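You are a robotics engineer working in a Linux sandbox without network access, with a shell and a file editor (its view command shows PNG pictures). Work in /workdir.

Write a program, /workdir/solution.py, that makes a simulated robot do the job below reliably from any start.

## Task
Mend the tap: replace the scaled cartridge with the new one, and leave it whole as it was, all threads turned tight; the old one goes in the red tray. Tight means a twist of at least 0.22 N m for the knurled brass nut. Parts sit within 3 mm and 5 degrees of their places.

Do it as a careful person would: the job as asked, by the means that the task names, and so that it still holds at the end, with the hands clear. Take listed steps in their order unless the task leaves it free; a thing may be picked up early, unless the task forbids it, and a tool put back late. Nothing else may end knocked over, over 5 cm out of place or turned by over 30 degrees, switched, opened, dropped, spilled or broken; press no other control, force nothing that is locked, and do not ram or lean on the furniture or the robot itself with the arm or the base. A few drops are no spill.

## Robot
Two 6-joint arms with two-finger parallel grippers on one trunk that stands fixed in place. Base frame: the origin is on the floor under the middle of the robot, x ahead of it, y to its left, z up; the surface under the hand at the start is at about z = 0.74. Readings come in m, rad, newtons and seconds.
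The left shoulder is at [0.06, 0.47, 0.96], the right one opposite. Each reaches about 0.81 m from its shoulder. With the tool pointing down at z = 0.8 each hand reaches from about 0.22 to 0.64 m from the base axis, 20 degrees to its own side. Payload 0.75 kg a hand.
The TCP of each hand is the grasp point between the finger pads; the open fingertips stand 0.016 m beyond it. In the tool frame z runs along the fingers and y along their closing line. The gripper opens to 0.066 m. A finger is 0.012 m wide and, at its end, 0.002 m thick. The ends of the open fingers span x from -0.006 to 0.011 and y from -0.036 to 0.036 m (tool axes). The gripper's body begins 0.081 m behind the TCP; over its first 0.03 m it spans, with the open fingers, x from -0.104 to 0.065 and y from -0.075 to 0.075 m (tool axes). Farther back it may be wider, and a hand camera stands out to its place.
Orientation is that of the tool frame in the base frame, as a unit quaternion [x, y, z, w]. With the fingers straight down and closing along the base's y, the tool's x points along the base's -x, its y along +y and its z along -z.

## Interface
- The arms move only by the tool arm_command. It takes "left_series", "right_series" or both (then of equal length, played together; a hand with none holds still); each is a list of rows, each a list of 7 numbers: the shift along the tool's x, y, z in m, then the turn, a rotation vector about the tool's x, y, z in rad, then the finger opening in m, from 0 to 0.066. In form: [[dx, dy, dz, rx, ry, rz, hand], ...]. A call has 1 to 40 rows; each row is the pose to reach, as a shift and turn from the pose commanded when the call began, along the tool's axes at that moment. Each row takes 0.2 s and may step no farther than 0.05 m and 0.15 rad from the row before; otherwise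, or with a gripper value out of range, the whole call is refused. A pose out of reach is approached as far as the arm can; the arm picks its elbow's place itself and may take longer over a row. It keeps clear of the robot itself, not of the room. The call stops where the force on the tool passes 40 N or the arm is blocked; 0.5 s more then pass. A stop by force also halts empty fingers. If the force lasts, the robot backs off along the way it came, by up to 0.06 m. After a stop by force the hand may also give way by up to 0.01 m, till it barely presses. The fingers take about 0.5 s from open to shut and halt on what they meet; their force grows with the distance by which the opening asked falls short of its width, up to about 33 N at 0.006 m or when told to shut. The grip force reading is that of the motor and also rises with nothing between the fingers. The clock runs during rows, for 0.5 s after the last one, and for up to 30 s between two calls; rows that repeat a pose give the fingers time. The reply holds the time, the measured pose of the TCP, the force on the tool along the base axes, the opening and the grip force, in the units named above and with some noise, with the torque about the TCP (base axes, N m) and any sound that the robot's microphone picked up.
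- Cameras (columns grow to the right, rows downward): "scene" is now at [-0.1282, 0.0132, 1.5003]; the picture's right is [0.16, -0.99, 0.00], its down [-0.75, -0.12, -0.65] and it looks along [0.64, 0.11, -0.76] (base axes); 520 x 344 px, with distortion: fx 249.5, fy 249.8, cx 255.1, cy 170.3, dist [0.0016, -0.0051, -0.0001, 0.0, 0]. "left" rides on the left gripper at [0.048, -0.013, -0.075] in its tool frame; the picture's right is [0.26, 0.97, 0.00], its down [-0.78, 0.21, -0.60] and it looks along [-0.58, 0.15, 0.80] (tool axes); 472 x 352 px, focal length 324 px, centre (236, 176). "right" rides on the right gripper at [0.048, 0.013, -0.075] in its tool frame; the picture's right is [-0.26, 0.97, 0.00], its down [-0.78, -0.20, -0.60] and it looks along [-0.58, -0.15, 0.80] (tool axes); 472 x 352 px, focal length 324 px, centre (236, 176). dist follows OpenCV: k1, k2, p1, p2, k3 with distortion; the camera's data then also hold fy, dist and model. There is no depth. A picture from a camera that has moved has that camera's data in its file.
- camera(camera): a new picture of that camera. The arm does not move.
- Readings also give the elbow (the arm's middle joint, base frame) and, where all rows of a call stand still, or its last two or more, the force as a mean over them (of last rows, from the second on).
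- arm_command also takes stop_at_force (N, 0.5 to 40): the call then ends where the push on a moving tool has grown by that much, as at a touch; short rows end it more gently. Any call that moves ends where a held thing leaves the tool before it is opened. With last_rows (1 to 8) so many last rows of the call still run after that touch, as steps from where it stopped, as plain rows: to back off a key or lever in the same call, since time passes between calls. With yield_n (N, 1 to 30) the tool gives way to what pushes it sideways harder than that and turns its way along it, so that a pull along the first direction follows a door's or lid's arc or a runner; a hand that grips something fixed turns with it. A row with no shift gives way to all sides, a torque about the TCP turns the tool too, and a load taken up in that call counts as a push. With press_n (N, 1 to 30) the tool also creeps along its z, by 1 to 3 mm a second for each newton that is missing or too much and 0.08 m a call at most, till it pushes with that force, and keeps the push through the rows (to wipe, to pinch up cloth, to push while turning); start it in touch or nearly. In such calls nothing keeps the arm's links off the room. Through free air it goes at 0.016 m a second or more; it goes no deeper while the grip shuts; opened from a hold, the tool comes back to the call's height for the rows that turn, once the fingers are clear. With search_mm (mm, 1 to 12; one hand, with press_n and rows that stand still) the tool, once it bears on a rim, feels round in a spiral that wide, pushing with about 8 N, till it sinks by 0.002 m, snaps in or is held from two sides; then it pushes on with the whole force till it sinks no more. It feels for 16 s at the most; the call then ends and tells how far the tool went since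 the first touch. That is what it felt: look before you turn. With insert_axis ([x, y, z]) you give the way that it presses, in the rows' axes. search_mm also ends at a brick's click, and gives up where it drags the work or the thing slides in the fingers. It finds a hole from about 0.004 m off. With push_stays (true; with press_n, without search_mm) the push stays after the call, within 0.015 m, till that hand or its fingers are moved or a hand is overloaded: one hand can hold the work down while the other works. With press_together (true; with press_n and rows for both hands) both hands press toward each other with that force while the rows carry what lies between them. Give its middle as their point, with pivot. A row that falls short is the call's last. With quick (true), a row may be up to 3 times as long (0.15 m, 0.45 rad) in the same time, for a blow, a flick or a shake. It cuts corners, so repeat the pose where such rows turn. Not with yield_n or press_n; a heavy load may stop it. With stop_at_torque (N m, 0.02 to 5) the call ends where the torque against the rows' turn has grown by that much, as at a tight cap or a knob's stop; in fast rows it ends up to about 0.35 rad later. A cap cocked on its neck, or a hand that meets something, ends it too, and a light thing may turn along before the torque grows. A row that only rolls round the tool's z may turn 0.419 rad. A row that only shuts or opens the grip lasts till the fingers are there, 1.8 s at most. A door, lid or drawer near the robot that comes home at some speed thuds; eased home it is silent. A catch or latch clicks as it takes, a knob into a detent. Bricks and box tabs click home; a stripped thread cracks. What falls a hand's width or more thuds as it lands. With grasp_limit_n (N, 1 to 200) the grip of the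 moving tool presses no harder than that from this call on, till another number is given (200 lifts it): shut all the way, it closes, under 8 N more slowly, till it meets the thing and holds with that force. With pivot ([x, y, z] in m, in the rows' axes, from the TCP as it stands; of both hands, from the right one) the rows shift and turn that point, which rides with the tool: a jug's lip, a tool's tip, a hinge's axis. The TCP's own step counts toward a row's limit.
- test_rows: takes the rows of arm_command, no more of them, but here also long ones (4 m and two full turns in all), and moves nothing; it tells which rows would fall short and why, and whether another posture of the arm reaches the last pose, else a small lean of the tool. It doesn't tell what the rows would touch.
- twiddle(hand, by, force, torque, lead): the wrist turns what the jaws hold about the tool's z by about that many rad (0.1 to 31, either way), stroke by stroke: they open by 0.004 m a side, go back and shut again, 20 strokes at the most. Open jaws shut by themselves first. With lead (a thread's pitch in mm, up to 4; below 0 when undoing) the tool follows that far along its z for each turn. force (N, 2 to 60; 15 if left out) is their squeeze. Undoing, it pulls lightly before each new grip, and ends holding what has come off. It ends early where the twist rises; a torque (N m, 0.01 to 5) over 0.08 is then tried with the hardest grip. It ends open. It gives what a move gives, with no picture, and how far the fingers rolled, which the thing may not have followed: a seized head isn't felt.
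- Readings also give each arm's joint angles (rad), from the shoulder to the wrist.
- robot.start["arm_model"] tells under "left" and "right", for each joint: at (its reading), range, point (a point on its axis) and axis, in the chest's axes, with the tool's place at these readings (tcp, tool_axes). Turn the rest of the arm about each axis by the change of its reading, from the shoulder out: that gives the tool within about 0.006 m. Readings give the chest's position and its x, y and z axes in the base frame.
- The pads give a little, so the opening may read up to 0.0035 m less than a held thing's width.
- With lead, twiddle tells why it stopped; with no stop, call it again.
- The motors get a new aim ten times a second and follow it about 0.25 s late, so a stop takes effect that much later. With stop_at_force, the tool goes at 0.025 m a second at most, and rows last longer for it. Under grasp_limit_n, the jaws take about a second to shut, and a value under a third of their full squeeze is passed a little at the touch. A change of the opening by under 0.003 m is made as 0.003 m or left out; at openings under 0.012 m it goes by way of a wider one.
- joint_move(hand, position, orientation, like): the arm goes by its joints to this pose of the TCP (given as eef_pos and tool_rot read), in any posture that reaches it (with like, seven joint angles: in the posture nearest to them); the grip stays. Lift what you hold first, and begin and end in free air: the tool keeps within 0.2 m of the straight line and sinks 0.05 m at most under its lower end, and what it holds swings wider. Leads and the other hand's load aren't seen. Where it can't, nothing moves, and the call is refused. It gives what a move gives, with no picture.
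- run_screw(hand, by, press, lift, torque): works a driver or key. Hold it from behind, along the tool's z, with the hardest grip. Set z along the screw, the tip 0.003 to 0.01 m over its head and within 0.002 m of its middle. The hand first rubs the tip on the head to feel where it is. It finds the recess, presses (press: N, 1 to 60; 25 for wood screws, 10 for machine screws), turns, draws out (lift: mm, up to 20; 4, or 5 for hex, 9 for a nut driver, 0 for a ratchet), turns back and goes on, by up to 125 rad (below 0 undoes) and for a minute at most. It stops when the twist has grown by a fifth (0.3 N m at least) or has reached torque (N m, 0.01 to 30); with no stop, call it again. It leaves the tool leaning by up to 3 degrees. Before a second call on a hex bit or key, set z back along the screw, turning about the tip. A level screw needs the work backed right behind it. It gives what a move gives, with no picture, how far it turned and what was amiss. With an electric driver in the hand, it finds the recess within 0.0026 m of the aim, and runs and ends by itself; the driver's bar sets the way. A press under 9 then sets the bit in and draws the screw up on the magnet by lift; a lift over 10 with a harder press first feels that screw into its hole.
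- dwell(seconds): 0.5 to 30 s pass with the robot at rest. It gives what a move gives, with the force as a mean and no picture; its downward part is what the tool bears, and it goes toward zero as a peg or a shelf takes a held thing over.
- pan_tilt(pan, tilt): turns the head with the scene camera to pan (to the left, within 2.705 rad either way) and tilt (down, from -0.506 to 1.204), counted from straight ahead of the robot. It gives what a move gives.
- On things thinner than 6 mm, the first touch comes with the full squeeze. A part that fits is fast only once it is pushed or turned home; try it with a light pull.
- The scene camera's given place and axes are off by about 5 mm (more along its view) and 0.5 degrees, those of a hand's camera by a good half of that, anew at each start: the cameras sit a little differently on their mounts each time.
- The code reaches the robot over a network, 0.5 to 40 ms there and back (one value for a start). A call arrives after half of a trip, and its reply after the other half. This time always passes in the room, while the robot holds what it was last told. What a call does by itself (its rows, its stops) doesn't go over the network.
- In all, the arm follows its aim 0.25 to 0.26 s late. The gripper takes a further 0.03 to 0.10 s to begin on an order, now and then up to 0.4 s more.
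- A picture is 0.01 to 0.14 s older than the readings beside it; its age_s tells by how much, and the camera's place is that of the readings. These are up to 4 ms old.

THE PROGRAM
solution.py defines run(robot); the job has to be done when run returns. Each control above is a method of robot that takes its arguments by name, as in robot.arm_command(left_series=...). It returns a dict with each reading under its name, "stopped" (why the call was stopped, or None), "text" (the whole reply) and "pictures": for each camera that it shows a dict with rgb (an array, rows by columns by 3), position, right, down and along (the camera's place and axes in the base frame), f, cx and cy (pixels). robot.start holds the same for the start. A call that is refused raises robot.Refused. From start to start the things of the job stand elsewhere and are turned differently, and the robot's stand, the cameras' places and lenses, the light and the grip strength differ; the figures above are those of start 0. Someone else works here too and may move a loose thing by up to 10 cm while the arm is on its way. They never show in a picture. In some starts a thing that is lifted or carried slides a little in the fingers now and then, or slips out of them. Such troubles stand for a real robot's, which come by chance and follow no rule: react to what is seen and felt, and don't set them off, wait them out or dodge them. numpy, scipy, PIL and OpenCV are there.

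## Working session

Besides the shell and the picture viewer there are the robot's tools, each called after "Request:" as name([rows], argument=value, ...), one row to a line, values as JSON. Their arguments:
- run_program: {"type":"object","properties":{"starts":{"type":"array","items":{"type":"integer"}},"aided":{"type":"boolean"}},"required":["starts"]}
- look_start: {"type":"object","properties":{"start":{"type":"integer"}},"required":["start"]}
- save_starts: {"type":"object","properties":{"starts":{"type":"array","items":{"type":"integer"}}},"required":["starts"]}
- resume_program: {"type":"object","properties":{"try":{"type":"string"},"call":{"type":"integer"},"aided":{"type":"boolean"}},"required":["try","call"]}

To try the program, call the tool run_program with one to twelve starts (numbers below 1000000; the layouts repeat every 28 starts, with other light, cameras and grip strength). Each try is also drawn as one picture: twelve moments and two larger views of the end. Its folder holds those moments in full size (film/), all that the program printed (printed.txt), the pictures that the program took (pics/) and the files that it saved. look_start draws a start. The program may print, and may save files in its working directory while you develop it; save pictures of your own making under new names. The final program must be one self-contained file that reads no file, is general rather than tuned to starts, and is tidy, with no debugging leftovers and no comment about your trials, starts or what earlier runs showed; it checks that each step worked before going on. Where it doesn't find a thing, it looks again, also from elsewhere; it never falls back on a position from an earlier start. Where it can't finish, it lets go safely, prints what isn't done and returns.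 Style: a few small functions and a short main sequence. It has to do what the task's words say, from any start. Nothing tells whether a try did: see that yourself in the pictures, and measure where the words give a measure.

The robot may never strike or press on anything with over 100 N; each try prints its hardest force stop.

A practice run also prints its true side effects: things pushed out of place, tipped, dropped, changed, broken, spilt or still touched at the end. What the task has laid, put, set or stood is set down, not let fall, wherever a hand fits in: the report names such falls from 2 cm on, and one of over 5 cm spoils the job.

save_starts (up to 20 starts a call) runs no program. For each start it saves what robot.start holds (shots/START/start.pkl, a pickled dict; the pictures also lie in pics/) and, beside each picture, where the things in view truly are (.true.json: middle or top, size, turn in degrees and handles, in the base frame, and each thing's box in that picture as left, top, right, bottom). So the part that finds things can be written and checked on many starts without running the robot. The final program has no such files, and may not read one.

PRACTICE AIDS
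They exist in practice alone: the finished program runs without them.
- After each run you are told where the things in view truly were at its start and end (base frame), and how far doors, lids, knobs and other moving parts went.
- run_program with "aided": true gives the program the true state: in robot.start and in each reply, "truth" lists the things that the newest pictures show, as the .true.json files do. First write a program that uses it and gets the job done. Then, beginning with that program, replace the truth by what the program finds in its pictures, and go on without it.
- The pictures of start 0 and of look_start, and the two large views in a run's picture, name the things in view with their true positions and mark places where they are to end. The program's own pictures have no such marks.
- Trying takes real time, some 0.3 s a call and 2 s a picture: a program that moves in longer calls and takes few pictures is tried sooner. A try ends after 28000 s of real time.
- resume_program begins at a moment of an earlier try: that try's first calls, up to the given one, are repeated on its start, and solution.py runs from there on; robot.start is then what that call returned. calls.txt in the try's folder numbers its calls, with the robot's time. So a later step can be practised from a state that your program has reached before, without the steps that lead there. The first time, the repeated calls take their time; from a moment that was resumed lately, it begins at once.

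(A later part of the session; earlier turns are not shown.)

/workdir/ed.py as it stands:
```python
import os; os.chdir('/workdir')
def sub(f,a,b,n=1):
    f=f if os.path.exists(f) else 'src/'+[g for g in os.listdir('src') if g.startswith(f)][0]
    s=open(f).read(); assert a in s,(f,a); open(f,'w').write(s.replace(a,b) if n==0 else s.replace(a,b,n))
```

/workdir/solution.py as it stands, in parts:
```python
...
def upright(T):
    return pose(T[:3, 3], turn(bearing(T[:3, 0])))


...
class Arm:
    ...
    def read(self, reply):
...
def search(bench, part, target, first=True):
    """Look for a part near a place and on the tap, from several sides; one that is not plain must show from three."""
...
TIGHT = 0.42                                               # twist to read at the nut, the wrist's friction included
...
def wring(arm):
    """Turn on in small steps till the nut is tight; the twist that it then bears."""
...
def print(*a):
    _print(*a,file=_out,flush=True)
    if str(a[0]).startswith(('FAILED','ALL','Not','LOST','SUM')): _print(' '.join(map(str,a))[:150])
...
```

```bash
cd /workdir && rm -rf src_c10 && cp -r src src_c10 && grep -n -i "stopped\|STEP\|LOST" runs/052_start3056/log.txt | cut -c1-260; cat final.py; cat src/c_view.py
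```

```text
3:STEP take_off lever
25:STEP take_off shroud
45:STEP unscrew nut
118:STEP discard old cartridge
128:  slide 20 lift t309.4 p[ -3.    0.1 134.9] tilt[10.5 -0.2] yaw-1.3 F[-16.6  15.6  -6.6] M[-0.33 -0.46 -0.03] w7.8 ff27.7 err[-2.3  1.2  5.4] [ 0.3  1.1 -0.1] stopped in row 5 (left hand): the force on the tool passed its limit at 40 N (the readings are fr
129:  slide 26 lift t310.7 p[ -1.3  -0.7 142.4] tilt[10.2  0.2] yaw-1.5 F[-17.8  16.8  -6.8] M[-0.29 -0.39  0.01] w7.8 ff28.3 err[-0.7  0.4 12.9] [ 0.8  1.4 -0.3] stopped in row 5 (left hand): the force on the tool passed its limit at 40 N (the readings are fr
131:LOST t313.9 p[ -5.5  -0.5 186.5] tilt[13.1 -1.9] yaw-1.4 F[-4.7  4.  -1.9] M[-0.08 -0.21 -0.04] w0.0 ff21.4 stopped in row 6 (left hand): the held thing left the tool; the commanded pose is now the measured one
132:CP lost214 214
133:STEP discard old cartridge
174:LOST t547.4 p[ -55.8 -190.7  195.2] tilt[-0.5  0.4] yaw77.4 F[12.  11.   0.6] M[-0.26  0.13 -0.03] w52.3 ff0.0
175:CP lost287 287
176:STEP discard old cartridge
211:LOST t679.3 p[ -20.9 -206.2  189. ] tilt[-26.   20.7] yaw-30.9 F[-1.7 -0.3 -6.7] M[ 0.19 -0.18 -0.15] w52.6 ff0.0
212:CP lost346 346
213:STEP discard old cartridge
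236:STEP discard old cartridge
256:STEP put_on new cartridge
277:STEP put_on new cartridge
308:STEP put_on nut
337:STEP tighten nut
362:stroke t1056.8 p[-0.5  0.3 92.7] tilt[ 2.3 -2. ] yaw-73.8 F[ 17.6 -12.8   5. ] M[ 0.17  0.47 -0.42] w46.4 ff28.3 err[-0.7  1.2 -8.5] [ -7.6   6.6 177.4] stopped in row 16 (left hand): the torque grew by the amount asked; the commanded pose is now the measu
370:STEP snap_on shroud
415:STEP snap_on lever
455:STEP check_tray old cartridge
458:SUM 15 steps 0 wiggles
import glob
src=''.join(open(f).read().rstrip('\n')+'\n\n\n' for f in sorted(glob.glob('/workdir/src/*.py')))
out=''.join(l for l in src.splitlines(True) if '# DEV' not in l).rstrip('\n')+'\n'
compile(out,'solution.py','exec'); open('/workdir/solution.py','w').write(out); print(len(out.splitlines()),'lines; longest',max(map(len,out.splitlines())))
# ---------------------------------------------------------------- pictures

def camera_pose(picture):
    axes = np.c_[picture['right'], picture['down'], picture['along']]
    return pose(picture['position'], Rotation.from_matrix(axes).as_matrix())


class View:
    """A picture with its camera's pose; the gain takes out the camera's colour cast."""

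    def __init__(self, picture, gain=np.ones(3)):
        self.rgb = np.minimum(picture['rgb'] * gain, 255 * gain.min()).astype(np.float32)
        self.pose = camera_pose(picture)
        self.focal = np.array([picture['f'], picture.get('fy', picture['f'])])
        self.centre = np.array([picture['cx'], picture['cy']]) - 0.5
        self.dist = picture.get('dist', (0, 0))

    def project(self, points, camera=None):
        p = apply(inv(self.pose if camera is None else camera), points)
        xy = np.clip(p[..., :2] / np.maximum(p[..., 2:], 1e-3), -2, 2)
        r2 = (xy * xy).sum(-1, keepdims=True)
        return xy * (1 + self.dist[0] * r2 + self.dist[1] * r2 ** 2) * self.focal + self.centre

    def shows(self, points):
        pixels = self.project(points)
        return ((pixels > 4) & (pixels < np.array(self.rgb.shape[1::-1]) - 5)).all(-1)

    def colours(self, pixels):
        """Colours at an array of pixels; black outside the picture."""
        flat = [pixels[..., 1], pixels[..., 0]]
        return np.stack([map_coordinates(self.rgb[..., k], flat, order=1) for k in range(3)], -1)


def level_grid(centre, half, cell, z):
    steps = np.arange(-round(half / cell), round(half / cell) + 1) * cell
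    x, y = np.meshgrid(centre[0] + steps, centre[1] + steps, indexing='ij')
    return np.stack([x, y, np.full_like(x, z)], -1)


def hues(rgb):
    """Logarithms of red over blue and red over green, and the brightness."""
    log = np.log(rgb + 4)
    return log[..., 0] - log[..., 2], log[..., 0] - log[..., 1], rgb.mean(-1)


def white_balance(view, points):
    """The gain that gives the mat a set colour. It is the coolest wide thing among these points on the table."""
    rgb = view.colours(view.project(points[view.shows(points)]))
    warm = hues(rgb)[0]
    return [91, 99, 108] / np.median(rgb[warm <= np.percentile(warm, 35)], 0)


def is_mat(rgb, slack=1.0):
    warm, red, bright = hues(rgb)
    grey_blue = (np.abs(warm + 0.14) < 0.16 * slack) & (np.abs(red + 0.07) < 0.09 * slack)
    return grey_blue & (bright > 45 / slack) & (bright < 160)


def is_wood(rgb):
    warm, red, bright = hues(rgb)
    return (warm > 0.3) & (red > 0.06) & (red < 0.55) & (bright > 40)


def is_red(rgb):
    warm, red, bright = hues(rgb)
    return (red > 0.6) & (warm > 0.6) & (bright > 20)


def is_blue(rgb):
    warm, red, bright = hues(rgb)
    return (warm < -0.7) & (warm - red < -0.33) & (bright > 15)


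def is_brass(rgb):
    warm, red, bright = hues(rgb)
    return (warm - red > 0.3) & (red < 0.5) & (bright > 20)


def is_pale(rgb):
    warm, red, bright = hues(rgb)
    return (warm > -0.15) & (warm - red < 0.4) & (red < 0.3)


def is_shiny(rgb):
    return is_pale(rgb) & ~is_mat(rgb) & (rgb.mean(-1) > 80)


def normals(view, points, outward, along):
    """Pixels of contour points and the contour's outward normals in the picture."""
    pixels = view.project(points)
    tangent = view.project(points + 1e-4 * along) - pixels
    normal = np.c_[tangent[:, 1], -tangent[:, 0]] / (norm(tangent)[:, None] + 1e-12)
    side = ((view.project(points + 1e-4 * outward) - pixels) * normal).sum(1)
    return pixels, normal * np.where(side < 0, -1, 1)[:, None]


def profiles(view, pixels, normal, span):
    """Colours across a contour, every half pixel from inside to outside."""
    steps = np.arange(-2 * span, 2 * span + 1) / 2
    return steps, view.colours(pixels[:, None] + normal[:, None] * steps[:, None])


def peak_offsets(steps, strength):
    """Place of each row's highest peak, finer than the steps."""
    best = strength.argmax(1)
    near = np.abs(np.arange(len(steps)) - best[:, None]) <= 3
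    weight = np.clip(strength - 0.4 * strength.max(1, keepdims=True), 0, None) * near + 1e-9 * near
    return weight @ steps / weight.sum(1)
```

```bash
cd /workdir && python3 final.py && grep -n "DEV\|st(arm\|robot.note\|robot.seen\|print(" solution.py | grep -v "persist(\|Lost(\|list(\|cost(\|rest(\|mist" ; python3 -m pyflakes solution.py 2>&1 | head; python3 - <<'E'
import ast,re
src=open('/workdir/solution.py').read()
t=ast.parse(src)
names=[n.name for n in ast.walk(t) if isinstance(n,(ast.FunctionDef,ast.ClassDef))]
for n in t.body:
    if isinstance(n,ast.Assign):
        for x in ast.walk(n.targets[0]):
            if isinstance(x,ast.Name): names.append(x.id)
print('used once:',[n for n in names if len(re.findall(r'\b'+n+r'\b',src))<2])
print('longest fns:',sorted(((n.end_lineno-n.lineno+1,n.name) for n in ast.walk(t) if isinstance(n,ast.FunctionDef)),reverse=True)[:6])
E
```

```text
1643 lines; longest 120
1640:        print('The tap is mended and the old cartridge is in the tray.')
1642:        print(f'Stopped: {trouble}. Not done:', ', '.join(f'{step.__name__}({part.name})' for step, part in steps))
python3.13: No module named pyflakes
used once: []
longest fns: [(35, 'fit_model'), (27, 'calibrate'), (23, 'free_spots'), (22, 'scan'), (22, 'discard'), (21, 'set_up')]
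```

Request:
run_program(starts=[5000,5001,5002,5003,5004,5005,5006,5007,5008,5009,5010,5011])

```text
start 5000: the program ran to its end; ended at 806 s after 562 calls; force stops 0; side effects: none; picture: runs/054_start5000/film.png
truly, at the start (base frame, m): new cartridge middle [0.311, -0.12, 0.774], turned 119.0 degrees; chrome shroud middle [0.412, 0.03, 0.831], turned -90.0 degrees; tap lever middle [0.378, 0.03, 0.866], turned -90.0 degrees; red tray top [0.322, 0.166, 0.744], turned -114.0 degrees; leaflet middle [0.606, -0.061, 0.873], turned -97.0 degrees; red tray middle [0.322, 0.166, 0.752], turned -114.0 degrees
truly, at the end (base frame, m): chrome shroud middle [0.412, 0.03, 0.831], turned -89.0 degrees; tap lever middle [0.378, 0.029, 0.866], turned -89.0 degrees; scaled cartridge middle [0.316, 0.166, 0.778], turned -138.0 degrees; red tray top [0.322, 0.166, 0.744], turned -114.0 degrees; valve head middle [0.337, 0.51, 0.767], turned -90.0 degrees; valve head middle [0.417, 0.47, 0.767], turned -90.0 degrees; valve head middle [0.417, 0.55, 0.767], turned -90.0 degrees; air vent middle [0.507, 0.55, 0.783], turned -90.0 degrees; thermometer middle [0.507, 0.48, 0.76], turned -90.0 degrees; drilled block middle [0.507, 0.515, 0.751], turned -90.0 degrees; red tray middle [0.322, 0.166, 0.752], turned -114.0 degrees
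truly, parts that move: element tester range dial turns from 0 (shut) to 150 (open) degrees: 0 at the start, 0 to 0 on the way, 0 at the end
The tap is mended and the old cartridge is in the tray.

start 5001: the program ran to its end; ended at 734 s after 538 calls; force stops 0; side effects: none; picture: runs/054_start5001/film.png
truly, at the start (base frame, m): new cartridge middle [0.457, -0.158, 0.774], turned -126.0 degrees; chrome shroud middle [0.412, -0.02, 0.831], turned -90.0 degrees; tap lever middle [0.378, -0.02, 0.866], turned -90.0 degrees; red tray top [0.323, 0.131, 0.744], turned -83.0 degrees; red tray middle [0.323, 0.131, 0.752], turned -83.0 degrees
truly, at the end (base frame, m): new cartridge middle [0.411, -0.02, 0.834], turned -90.0 degrees; chrome shroud middle [0.412, -0.02, 0.831], turned -90.0 degrees; tap lever middle [0.378, -0.019, 0.866], turned -92.0 degrees; scaled cartridge middle [0.316, 0.132, 0.778], turned -21.0 degrees; red tray top [0.323, 0.131, 0.744], turned -83.0 degrees; valve head middle [0.337, 0.46, 0.767], turned -90.0 degrees; valve head middle [0.417, 0.42, 0.767], turned -90.0 degrees; valve head middle [0.417, 0.5, 0.767], turned -90.0 degrees; air vent middle [0.507, 0.5, 0.783], turned -90.0 degrees; thermometer middle [0.507, 0.43, 0.76], turned -90.0 degrees; drilled block middle [0.507, 0.465, 0.751], turned -90.0 degrees; red tray middle [0.323, 0.131, 0.752], turned -83.0 degrees
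The tap is mended and the old cartridge is in the tray.

start 5002: the program ran to its end; ended at 751 s after 522 calls; force stops 0; side effects: none; picture: runs/054_start5002/film.png
truly, at the start (base frame, m): new cartridge middle [0.29, 0.09, 0.774], turned -71.0 degrees; chrome shroud middle [0.412, 0.13, 0.831], turned -90.0 degrees; tap lever middle [0.378, 0.13, 0.866], turned -90.0 degrees; red tray top [0.321, 0.324, 0.744], turned -100.0 degrees; red tray middle [0.321, 0.324, 0.752], turned -100.0 degrees; valve head middle [0.417, 0.57, 0.767], turned -90.0 degrees; leaflet middle [0.579, 0.143, 0.873], turned -90.0 degrees; valve head middle [0.337, 0.61, 0.767], turned -90.0 degrees; thermometer middle [0.507, 0.58, 0.76], turned -90.0 degrees; valve head middle [0.417, 0.65, 0.767], turned -90.0 degrees
truly, at the end (base frame, m): chrome shroud middle [0.412, 0.13, 0.831], turned -93.0 degrees; tap lever middle [0.378, 0.13, 0.866], turned -90.0 degrees; scaled cartridge middle [0.318, 0.319, 0.778], turned -120.0 degrees; red tray top [0.322, 0.324, 0.744], turned -100.0 degrees; red tray middle [0.322, 0.324, 0.752], turned -100.0 degrees; valve head middle [0.337, 0.61, 0.767], turned -90.0 degrees; valve head middle [0.417, 0.57, 0.767], turned -90.0 degrees; valve head middle [0.417, 0.65, 0.767], turned -90.0 degrees; thermometer middle [0.507, 0.58, 0.76], turned -90.0 degrees; air vent middle [0.507, 0.65, 0.783], turned -90.0 degrees; drilled block middle [0.507, 0.615, 0.751], turned -90.0 degrees
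The tap is mended and the old cartridge is in the tray.

start 5003: the program ran to its end; ended at 728 s after 511 calls; force stops 0; side effects: none; picture: runs/054_start5003/film.png
truly, at the start (base frame, m): new cartridge middle [0.367, 0.091, 0.774], turned 117.0 degrees; chrome shroud middle [0.462, 0.03, 0.831], turned -90.0 degrees; tap lever middle [0.428, 0.03, 0.866], turned -90.0 degrees; red tray top [0.446, 0.237, 0.744], turned -121.0 degrees; leaflet middle [0.645, -0.004, 0.873], turned -92.0 degrees; red tray middle [0.446, 0.237, 0.752], turned -121.0 degrees
truly, at the end (base frame, m): chrome shroud middle [0.462, 0.03, 0.831], turned -90.0 degrees; tap lever middle [0.428, 0.031, 0.866], turned -91.0 degrees; scaled cartridge middle [0.437, 0.238, 0.778], turned -122.0 degrees; red tray top [0.446, 0.237, 0.744], turned -121.0 degrees; valve head middle [0.387, 0.51, 0.767], turned -90.0 degrees; valve head middle [0.467, 0.47, 0.767], turned -90.0 degrees; valve head middle [0.467, 0.55, 0.767], turned -90.0 degrees; red tray middle [0.446, 0.237, 0.752], turned -121.0 degrees; air vent middle [0.557, 0.55, 0.783], turned -90.0 degrees; thermometer middle [0.557, 0.48, 0.76], turned -90.0 degrees; drilled block middle [0.557, 0.515, 0.751], turned -90.0 degrees
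truly, parts that move: element tester range dial turns from 0 (shut) to 150 (open) degrees: 0 at the start, 0 to 0 on the way, 0 at the end
The tap is mended and the old cartridge is in the tray.

start 5004: the program ran to its end; ended at 689 s after 496 calls; force stops 0; side effects: none; picture: runs/054_start5004/film.png
truly, at the start (base frame, m): new cartridge middle [0.389, -0.047, 0.774], turned -175.0 degrees; chrome shroud middle [0.512, 0.08, 0.831], turned -90.0 degrees; tap lever middle [0.478, 0.08, 0.866], turned -90.0 degrees; red tray top [0.491, 0.253, 0.744], turned -102.0 degrees; red tray middle [0.491, 0.253, 0.752], turned -102.0 degrees
truly, at the end (base frame, m): chrome shroud middle [0.512, 0.08, 0.831], turned -92.0 degrees; tap lever middle [0.478, 0.081, 0.866], turned -93.0 degrees; scaled cartridge middle [0.486, 0.251, 0.778], turned -117.0 degrees; red tray top [0.491, 0.253, 0.744], turned -102.0 degrees; valve head middle [0.437, 0.56, 0.767], turned -90.0 degrees; valve head middle [0.517, 0.52, 0.767], turned -90.0 degrees; valve head middle [0.517, 0.6, 0.767], turned -90.0 degrees; red tray middle [0.491, 0.253, 0.752], turned -102.0 degrees
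The tap is mended and the old cartridge is in the tray.

start 5005: the program ran to its end; ended at 831 s after 558 calls; force stops 0; side effects: none; picture: runs/054_start5005/film.png
truly, at the start (base frame, m): new cartridge middle [0.384, -0.175, 0.774], turned 7.0 degrees; chrome shroud middle [0.362, -0.02, 0.831], turned -90.0 degrees; tap lever middle [0.328, -0.02, 0.866], turned -90.0 degrees; red tray top [0.343, 0.209, 0.744], turned -102.0 degrees; red tray middle [0.343, 0.209, 0.752], turned -102.0 degrees; leaflet middle [0.566, 0.096, 0.873], turned -81.0 degrees; valve head middle [0.367, 0.42, 0.767], turned -90.0 degrees
truly, at the end (base frame, m): chrome shroud middle [0.362, -0.02, 0.831], turned -88.0 degrees; tap lever middle [0.328, -0.021, 0.866], turned -89.0 degrees; scaled cartridge middle [0.338, 0.209, 0.778], turned -134.0 degrees; red tray top [0.343, 0.209, 0.744], turned -102.0 degrees; valve head middle [0.287, 0.46, 0.767], turned -90.0 degrees; valve head middle [0.367, 0.42, 0.767], turned -90.0 degrees; valve head middle [0.367, 0.5, 0.767], turned -90.0 degrees; air vent middle [0.457, 0.5, 0.783], turned -90.0 degrees; thermometer middle [0.457, 0.43, 0.76], turned -90.0 degrees; drilled block middle [0.457, 0.465, 0.751], turned -90.0 degrees; red tray middle [0.343, 0.209, 0.752], turned -102.0 degrees
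The tap is mended and the old cartridge is in the tray.

start 5006: the program ran to its end; ended at 710 s after 522 calls; force stops 0; side effects: none; picture: runs/054_start5006/film.png
truly, at the start (base frame, m): new cartridge middle [0.515, -0.224, 0.774], turned 50.0 degrees; chrome shroud middle [0.462, -0.07, 0.831], turned -90.0 degrees; tap lever middle [0.428, -0.07, 0.866], turned -90.0 degrees; red tray top [0.364, 0.092, 0.744], turned -121.0 degrees; red tray middle [0.364, 0.092, 0.752], turned -121.0 degrees; valve head middle [0.467, 0.37, 0.767], turned -90.0 degrees; valve head middle [0.387, 0.41, 0.767], turned -90.0 degrees; thermometer middle [0.557, 0.38, 0.76], turned -90.0 degrees; valve head middle [0.467, 0.45, 0.767], turned -90.0 degrees
truly, at the end (base frame, m): chrome shroud middle [0.462, -0.07, 0.831], turned -91.0 degrees; tap lever middle [0.428, -0.07, 0.866], turned -91.0 degrees; scaled cartridge middle [0.362, 0.099, 0.778], turned -27.0 degrees; red tray top [0.364, 0.092, 0.744], turned -121.0 degrees; valve head middle [0.387, 0.41, 0.767], turned -90.0 degrees; valve head middle [0.467, 0.45, 0.767], turned -90.0 degrees; valve head middle [0.467, 0.37, 0.767], turned -90.0 degrees; air vent middle [0.557, 0.45, 0.783], turned -90.0 degrees; thermometer middle [0.557, 0.38, 0.76], turned -90.0 degrees; drilled block middle [0.557, 0.415, 0.751], turned -90.0 degrees
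The tap is mended and the old cartridge is in the tray.

start 5007: the program ran to its end; ended at 789 s after 569 calls; force stops 0; side effects: none; picture: runs/054_start5007/film.png
truly, at the start (base frame, m): new cartridge middle [0.328, -0.099, 0.774], turned 51.0 degrees; chrome shroud middle [0.412, -0.02, 0.831], turned -90.0 degrees; tap lever middle [0.378, -0.02, 0.866], turned -90.0 degrees; red tray top [0.343, 0.162, 0.744], turned -76.0 degrees; red tray middle [0.343, 0.162, 0.752], turned -76.0 degrees; leaflet middle [0.638, 0.075, 0.873], turned -96.0 degrees; valve head middle [0.417, 0.42, 0.767], turned -90.0 degrees; valve head middle [0.337, 0.46, 0.767], turned -90.0 degrees; thermometer middle [0.507, 0.43, 0.76], turned -90.0 degrees; valve head middle [0.417, 0.5, 0.767], turned -90.0 degrees
truly, at the end (base frame, m): chrome shroud middle [0.412, -0.02, 0.831], turned -88.0 degrees; tap lever middle [0.378, -0.02, 0.866], turned -90.0 degrees; scaled cartridge middle [0.333, 0.159, 0.778], turned -23.0 degrees; red tray top [0.343, 0.162, 0.744], turned -76.0 degrees; valve head middle [0.337, 0.46, 0.767], turned -90.0 degrees; valve head middle [0.417, 0.42, 0.767], turned -90.0 degrees; valve head middle [0.417, 0.5, 0.767], turned -90.0 degrees; air vent middle [0.507, 0.5, 0.783], turned -90.0 degrees; thermometer middle [0.507, 0.43, 0.76], turned -90.0 degrees; drilled block middle [0.507, 0.465, 0.751], turned -90.0 degrees; red tray middle [0.343, 0.162, 0.752], turned -76.0 degrees
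The tap is mended and the old cartridge is in the tray.

start 5008: the program ran to its end; ended at 754 s after 534 calls; force stops 0; side effects: none; picture: runs/054_start5008/film.png
truly, at the start (base frame, m): new cartridge middle [0.303, -0.13, 0.774], turned 53.0 degrees; chrome shroud middle [0.412, -0.07, 0.831], turned -90.0 degrees; tap lever middle [0.378, -0.07, 0.866], turned -90.0 degrees; red tray top [0.351, 0.16, 0.744], turned -78.0 degrees; red tray middle [0.351, 0.16, 0.752], turned -78.0 degrees; valve head middle [0.417, 0.37, 0.767], turned -90.0 degrees; valve head middle [0.337, 0.41, 0.767], turned -90.0 degrees; thermometer middle [0.507, 0.38, 0.76], turned -90.0 degrees; leaflet middle [0.623, -0.15, 0.873], turned -82.0 degrees; valve head middle [0.417, 0.45, 0.767], turned -90.0 degrees; drilled block middle [0.507, 0.415, 0.751], turned -90.0 degrees; air vent middle [0.507, 0.45, 0.783], turned -90.0 degrees
truly, at the end (base frame, m): chrome shroud middle [0.412, -0.07, 0.831], turned -88.0 degrees; tap lever middle [0.378, -0.069, 0.866], turned -91.0 degrees; scaled cartridge middle [0.338, 0.157, 0.778], turned -114.0 degrees; red tray top [0.351, 0.16, 0.744], turned -78.0 degrees; valve head middle [0.337, 0.41, 0.767], turned -90.0 degrees; valve head middle [0.417, 0.45, 0.767], turned -90.0 degrees; valve head middle [0.417, 0.37, 0.767], turned -90.0 degrees; air vent middle [0.507, 0.45, 0.783], turned -90.0 degrees; thermometer middle [0.507, 0.38, 0.76], turned -90.0 degrees; drilled block middle [0.507, 0.415, 0.751], turned -90.0 degrees; red tray middle [0.351, 0.16, 0.752], turned -78.0 degrees
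The tap is mended and the old cartridge is in the tray.

start 5009: the program ran to its end; ended at 780 s after 595 calls; force stops 0; side effects: none; picture: runs/054_start5009/film.png
truly, at the start (base frame, m): new cartridge middle [0.294, 0.062, 0.774], turned -172.0 degrees; chrome shroud middle [0.412, 0.08, 0.831], turned -90.0 degrees; tap lever middle [0.378, 0.08, 0.866], turned -90.0 degrees; red tray top [0.457, 0.299, 0.744], turned -69.0 degrees; valve head middle [0.417, 0.52, 0.767], turned -90.0 degrees; thermometer middle [0.507, 0.53, 0.76], turned -90.0 degrees; red tray middle [0.457, 0.299, 0.752], turned -69.0 degrees; air vent middle [0.507, 0.6, 0.783], turned -90.0 degrees; valve head middle [0.337, 0.56, 0.767], turned -90.0 degrees; valve head middle [0.417, 0.6, 0.767], turned -90.0 degrees; drilled block middle [0.507, 0.565, 0.751], turned -90.0 degrees; leaflet middle [0.652, 0.138, 0.873], turned -94.0 degrees
truly, at the end (base frame, m): chrome shroud middle [0.412, 0.08, 0.831], turned -91.0 degrees; tap lever middle [0.378, 0.08, 0.866], turned -89.0 degrees; scaled cartridge middle [0.446, 0.298, 0.778], turned -114.0 degrees; red tray top [0.457, 0.299, 0.744], turned -69.0 degrees; valve head middle [0.337, 0.56, 0.767], turned -90.0 degrees; valve head middle [0.417, 0.52, 0.767], turned -90.0 degrees; valve head middle [0.417, 0.6, 0.767], turned -90.0 degrees; thermometer middle [0.507, 0.53, 0.76], turned -90.0 degrees; red tray middle [0.457, 0.299, 0.752], turned -69.0 degrees; air vent middle [0.507, 0.6, 0.783], turned -90.0 degrees; drilled block middle [0.507, 0.565, 0.751], turned -90.0 degrees
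The tap is mended and the old cartridge is in the tray.

start 5010: the program ran to its end; ended at 717 s after 523 calls; force stops 0; side effects: none; picture: runs/054_start5010/film.png
truly, at the start (base frame, m): new cartridge middle [0.319, -0.028, 0.774], turned -144.0 degrees; chrome shroud middle [0.462, 0.08, 0.831], turned -90.0 degrees; tap lever middle [0.428, 0.08, 0.866], turned -90.0 degrees; red tray top [0.409, 0.279, 0.744], turned -62.0 degrees; red tray middle [0.409, 0.279, 0.752], turned -62.0 degrees; valve head middle [0.467, 0.52, 0.767], turned -90.0 degrees; thermometer middle [0.557, 0.53, 0.76], turned -90.0 degrees; valve head middle [0.387, 0.56, 0.767], turned -90.0 degrees; valve head middle [0.467, 0.6, 0.767], turned -90.0 degrees; air vent middle [0.557, 0.6, 0.783], turned -90.0 degrees; drilled block middle [0.557, 0.565, 0.751], turned -90.0 degrees; leaflet middle [0.688, 0.037, 0.873], turned -83.0 degrees
truly, at the end (base frame, m): chrome shroud middle [0.462, 0.08, 0.831], turned -91.0 degrees; tap lever middle [0.428, 0.081, 0.866], turned -92.0 degrees; scaled cartridge middle [0.407, 0.274, 0.778], turned -120.0 degrees; red tray top [0.409, 0.279, 0.744], turned -62.0 degrees; valve head middle [0.387, 0.56, 0.767], turned -90.0 degrees; valve head middle [0.467, 0.52, 0.767], turned -90.0 degrees; red tray middle [0.409, 0.279, 0.752], turned -62.0 degrees; valve head middle [0.467, 0.6, 0.767], turned -90.0 degrees; thermometer middle [0.557, 0.53, 0.76], turned -90.0 degrees; air vent middle [0.557, 0.6, 0.783], turned -90.0 degrees
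truly, parts that move: element tester range dial turns from 0 (shut) to 150 (open) degrees: 0 at the start, 0 to 0 on the way, 0 at the end
The tap is mended and the old cartridge is in the tray.

start 5011: the program ran to its end; ended at 691 s after 504 calls; force stops 0; side effects: none; picture: runs/054_start5011/film.png
truly, at the start (base frame, m): new cartridge middle [0.499, -0.275, 0.774], turned -143.0 degrees; chrome shroud middle [0.412, -0.07, 0.831], turned -90.0 degrees; tap lever middle [0.378, -0.07, 0.866], turned -90.0 degrees; red tray top [0.359, 0.107, 0.744], turned -53.0 degrees; red tray middle [0.359, 0.107, 0.752], turned -53.0 degrees; leaflet middle [0.649, -0.065, 0.873], turned -91.0 degrees; valve head middle [0.417, 0.37, 0.767], turned -90.0 degrees; valve head middle [0.337, 0.41, 0.767], turned -90.0 degrees; thermometer middle [0.507, 0.38, 0.76], turned -90.0 degrees
truly, at the end (base frame, m): chrome shroud middle [0.412, -0.07, 0.831], turned -90.0 degrees; tap lever middle [0.378, -0.07, 0.866], turned -91.0 degrees; scaled cartridge middle [0.358, 0.109, 0.778], turned -25.0 degrees; red tray top [0.359, 0.107, 0.744], turned -53.0 degrees; valve head middle [0.337, 0.41, 0.767], turned -90.0 degrees; valve head middle [0.417, 0.45, 0.767], turned -90.0 degrees; valve head middle [0.417, 0.37, 0.767], turned -90.0 degrees; air vent middle [0.507, 0.45, 0.783], turned -90.0 degrees; thermometer middle [0.507, 0.38, 0.76], turned -90.0 degrees; drilled block middle [0.507, 0.415, 0.751], turned -90.0 degrees
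The tap is mended and the old cartridge is in the tray.
```

```bash
cd /workdir && cp solution.py final_054.py && cat > t74.py <<'E'
import glob,re,numpy as np
rows=[]
for f in sorted(glob.glob('runs/0*_start*/log.txt')):
    n=int(f[5:8])
    if not 43<=n<=53: continue
    S=[s for s in open(f).read().split('STEP ')[1:] if s.startswith('tighten')]
    if not S: continue
    mz=lambda l: float(re.search(r' M\[([^\]]*)\]',l)[1].split()[2])
    L=S[-1].split('\n')
    free=[mz(l) for l in L if l.startswith('stroke') and 'stopped' not in l]
    tight=[mz(l) for l in L if l.startswith('tight ')]
    if tight: rows.append((f[5:18],max(free,default=np.nan),tight[-1],max(tight),len(tight)))
a=np.array([r[1:] for r in rows])
print(len(rows),'runs')
for name,v in (('free-running reading',a[:,0]),('final reading',a[:,1]),('final - free',a[:,1]-np.maximum(a[:,0],0)),('steps',a[:,3])):
    print(name,np.nanpercentile(v,[0,5,50,95,100]).round(2))
print(sorted(rows,key=lambda r:r[2]-max(np.nan_to_num(r[1]),0))[:4])
E
python3 t74.py; sed -n '/STEP tighten/,/STEP snap/p' runs/053_start3065/log.txt | grep -v "slide\|SEEN" | cut -c1-140
```

```text
47 runs
free-running reading [0.02 0.04 0.08 0.11 0.13]
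final reading [0.43 0.43 0.46 0.54 0.57]
final - free [0.3  0.34 0.38 0.48 0.5 ]
steps [ 4.   5.   5.   7.7 46. ]
[('052_start3063', 0.13, 0.43, 0.43, 4), ('045_start3033', 0.12, 0.43, 0.43, 27), ('047_start3050', 0.1, 0.43, 0.43, 5), ('046_start3044', 0.08, 0.43, 0.43, 5)]
STEP tighten nut
shut t647.3 p[-2.6 -0.5 95.2] tilt[-1.1 -0. ] yaw-162.9 F[-1.3 -3.7  4.5] M[-0.01 -0.23 -0.09] w45.8 ff32.4
shut t656.2 p[-4.3 -1.  91.9] tilt[-1.2  0.1] yaw-162.4 F[7.2 9.4 1.8] M[-0.44 -0.09  0.  ] w45.6 ff32.2
shut t665.2 p[-1.6 -0.2 97.2] tilt[-0.8  0.1] yaw-163.1 F[ 1.6 -1.   4.4] M[-0.18  0.2  -0.14] w45.6 ff32.3
shut t674.1 p[-2.1 -0.1 98. ] tilt[-0.7 -0.1] yaw-162.9 F[6.2 5.1 6.7] M[-0.43  0.03 -0.13] w45.8 ff32.5
press t674.9 p[-2.1 -0.2 98.1] tilt[-0.6  0.1] yaw-162.9 F[-1.2 -6.2 15.2] M[ 0.07 -0.27 -0.06] w45.8 ff31.7 err[-3.  -0.7 -3. ] [ 0.1  0.6 
stroke t687.0 p[-0.4 -1.6 96.3] tilt[-0.5  0.4] yaw-100.7 F[ 3.2 -0.4  9.3] M[ 0.16 -0.58  0.06] w45.8 ff32.0 err[-1.3 -2.2 -4.8] [ 0.6  0.3
shut t699.3 p[-0.4  0.1 93.3] tilt[-0.3  0.1] yaw-162.9 F[10.   9.8  6. ] M[-0.32  0.07 -0.09] w45.6 ff32.0
press t700.0 p[-0.2  0.2 93.3] tilt[-0.4  0.4] yaw-162.9 F[ 8.   4.5 19. ] M[-0.38  0.12 -0.14] w45.8 ff32.2 err[-1.1 -0.4 -7.9] [ 0.4  0.4 
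stroke t712.1 p[-0.1 -0.3 91.5] tilt[-0.3  0.6] yaw-100.4 F[ 2.9 -0.4  9.6] M[-0.  -0.4  0.1] w45.6 ff31.4 err[-1.  -0.9 -9.7] [ 0.7 -0.1 62
shut t724.5 p[ 1.   0.5 97.6] tilt[-0.7  0.1] yaw-162.7 F[-1.2 -4.6  0.1] M[-0.31  0.08 -0.02] w45.6 ff32.1
press t725.2 p[ 1.1  0.4 97.5] tilt[-0.7  0.4] yaw-162.6 F[ 9.6  6.4 16.7] M[-0.4   0.06 -0.05] w45.6 ff31.7 err[ 0.2 -0.2 -3.6] [ 0.4  0.7 
stroke t744.8 p[ 0.3  1.1 94.6] tilt[-0.8  0.7] yaw-100.2 F[ 2.4 -1.   6.8] M[ 0.16 -0.07 -0.01] w45.6 ff32.6 err[-0.6  0.6 -6.5] [ 1.1  0.4
shut t757.1 p[-0.6  0.1 92. ] tilt[-0.5  0.2] yaw-162.4 F[12.7 10.   4.5] M[-0.02  0.27 -0.04] w45.6 ff32.1
press t757.9 p[-0.6  0.  92.2] tilt[-0.4  0.4] yaw-162.5 F[ 8.8  6.8 15.3] M[-0.26 -0.06 -0.06] w45.6 ff32.2 err[-1.5 -0.5 -9. ] [0.4 0.4 0.
stroke t771.4 p[ 0.4  0.2 90.2] tilt[-0.4  0.7] yaw-5.5 F[-6.1 -6.2  0.5] M[ 0.15 -0.15 -0.41] w45.6 ff31.6 err[ -0.5  -0.4 -10.9] [  0.7  -
tight t772.3 p[ 0.4  0.2 90.2] tilt[-0.4  0.7] yaw-5.4 F[0.5 2.3 0.9] M[-0.13  0.   -0.21] w45.6 ff32.3
tight t773.2 p[ 0.4  0.2 90.2] tilt[-0.4  0.7] yaw-5.4 F[-0.4  0.5  1.2] M[-0.06  0.01 -0.13] w45.6 ff32.2
tight t774.2 p[ 0.4  0.2 90.2] tilt[-0.4  0.7] yaw-5.4 F[-7.3 -8.1 -0.1] M[ 0.32 -0.17  0.11] w45.6 ff32.0
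tight t775.1 p[ 0.4  0.2 90.2] tilt[-0.4  0.7] yaw-5.4 F[-7.4 -9.6  0.2] M[ 0.4  -0.2   0.28] w45.6 ff32.5
tight t776.1 p[ 0.3  0.2 90.2] tilt[-0.4  0.7] yaw-5.5 F[6.1 7.3 0.5] M[-0.34  0.15  0.34] w45.6 ff32.0
tight t777.0 p[ 0.3  0.2 90.2] tilt[-0.4  0.7] yaw-5.5 F[6.5 6.9 0.8] M[-0.51  0.19  0.42] w45.6 ff31.5
tight t778.0 p[ 0.4  0.2 90.3] tilt[-0.4  0.8] yaw-6.4 F[-0.9 -3.2  0. ] M[-0.06 -0.12  0.54] w45.6 ff31.7
CP s7 506
STEP snap_on shroud
```

View /workdir/runs/054_start5005/film.png

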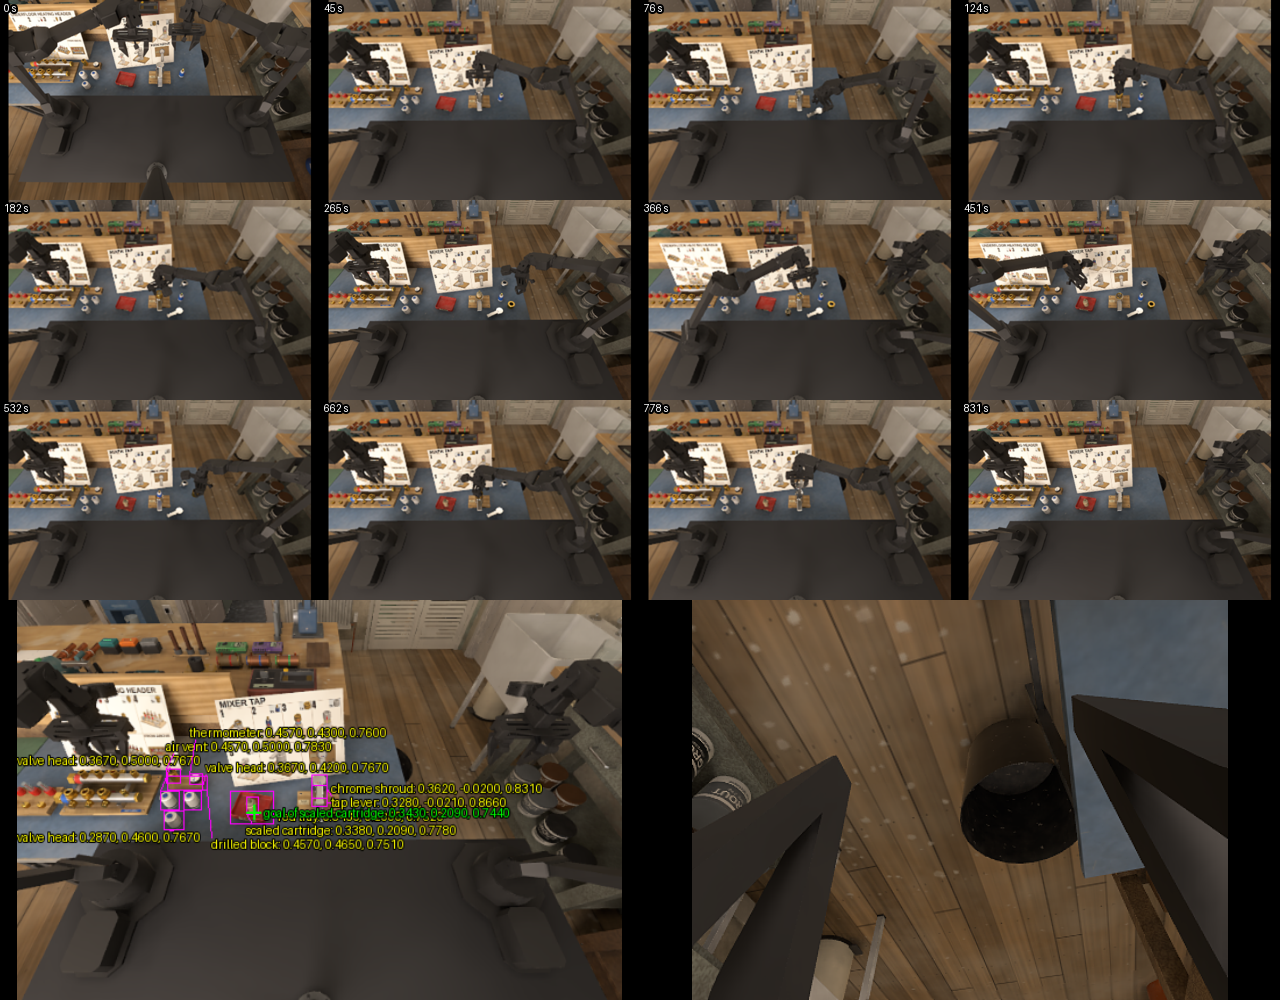

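View /workdir/runs/054_start5009/film.png

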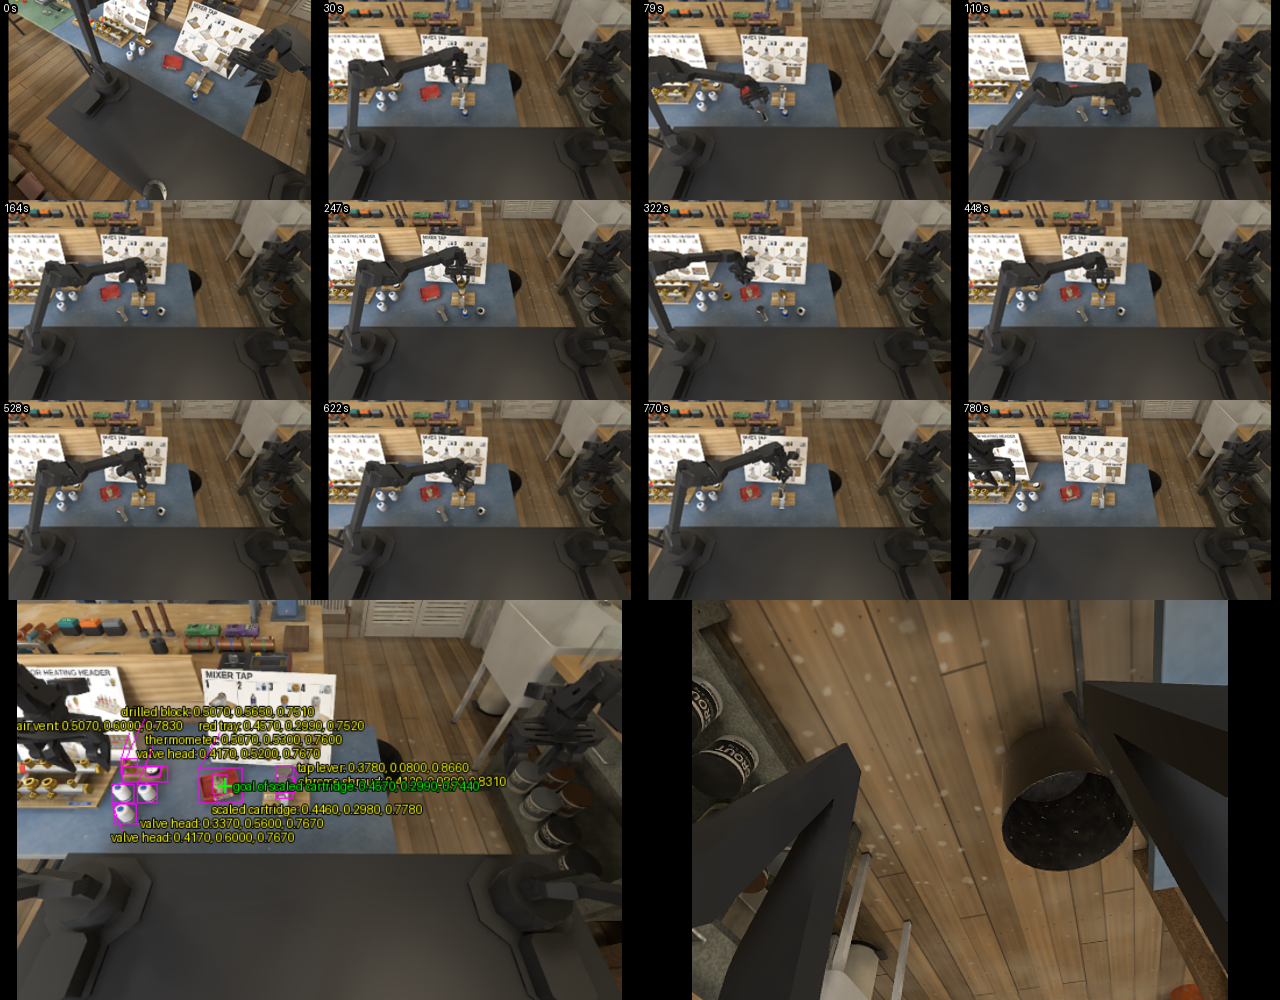

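```bash
cd /workdir && cat > p25.py <<'E'
from ed import sub
sub('g_','''        tight = not free and wring(arm) > 0.8 * TIGHT
        if tight:
            break
''','''        tight = not free and wring(arm) > 0.9 * TIGHT
        if tight:
            print(f'The wrist reads a twist of {arm.torque[2]:.2f} N m on the nut.')
            break
''')
sub('g_','''            if arm.part:
                part.pose = upright(arm.pose @ arm.hold)
            part.known = False
''','''            if arm.part:
                print(f'The {part.name} has slipped from the fingers.')
                part.pose = upright(arm.pose @ arm.hold)
            part.known = False
''')
E
python3 p25.py && python3 final.py && diff final_054.py solution.py; cp solution.py final_055.py
```

```text
1645 lines; longest 120
1587c1587
<         tight = not free and wring(arm) > 0.8 * TIGHT
---
>         tight = not free and wring(arm) > 0.9 * TIGHT
1588a1589
>             print(f'The wrist reads a twist of {arm.torque[2]:.2f} N m on the nut.')
1606a1608
>                 print(f'The {part.name} has slipped from the fingers.')
```

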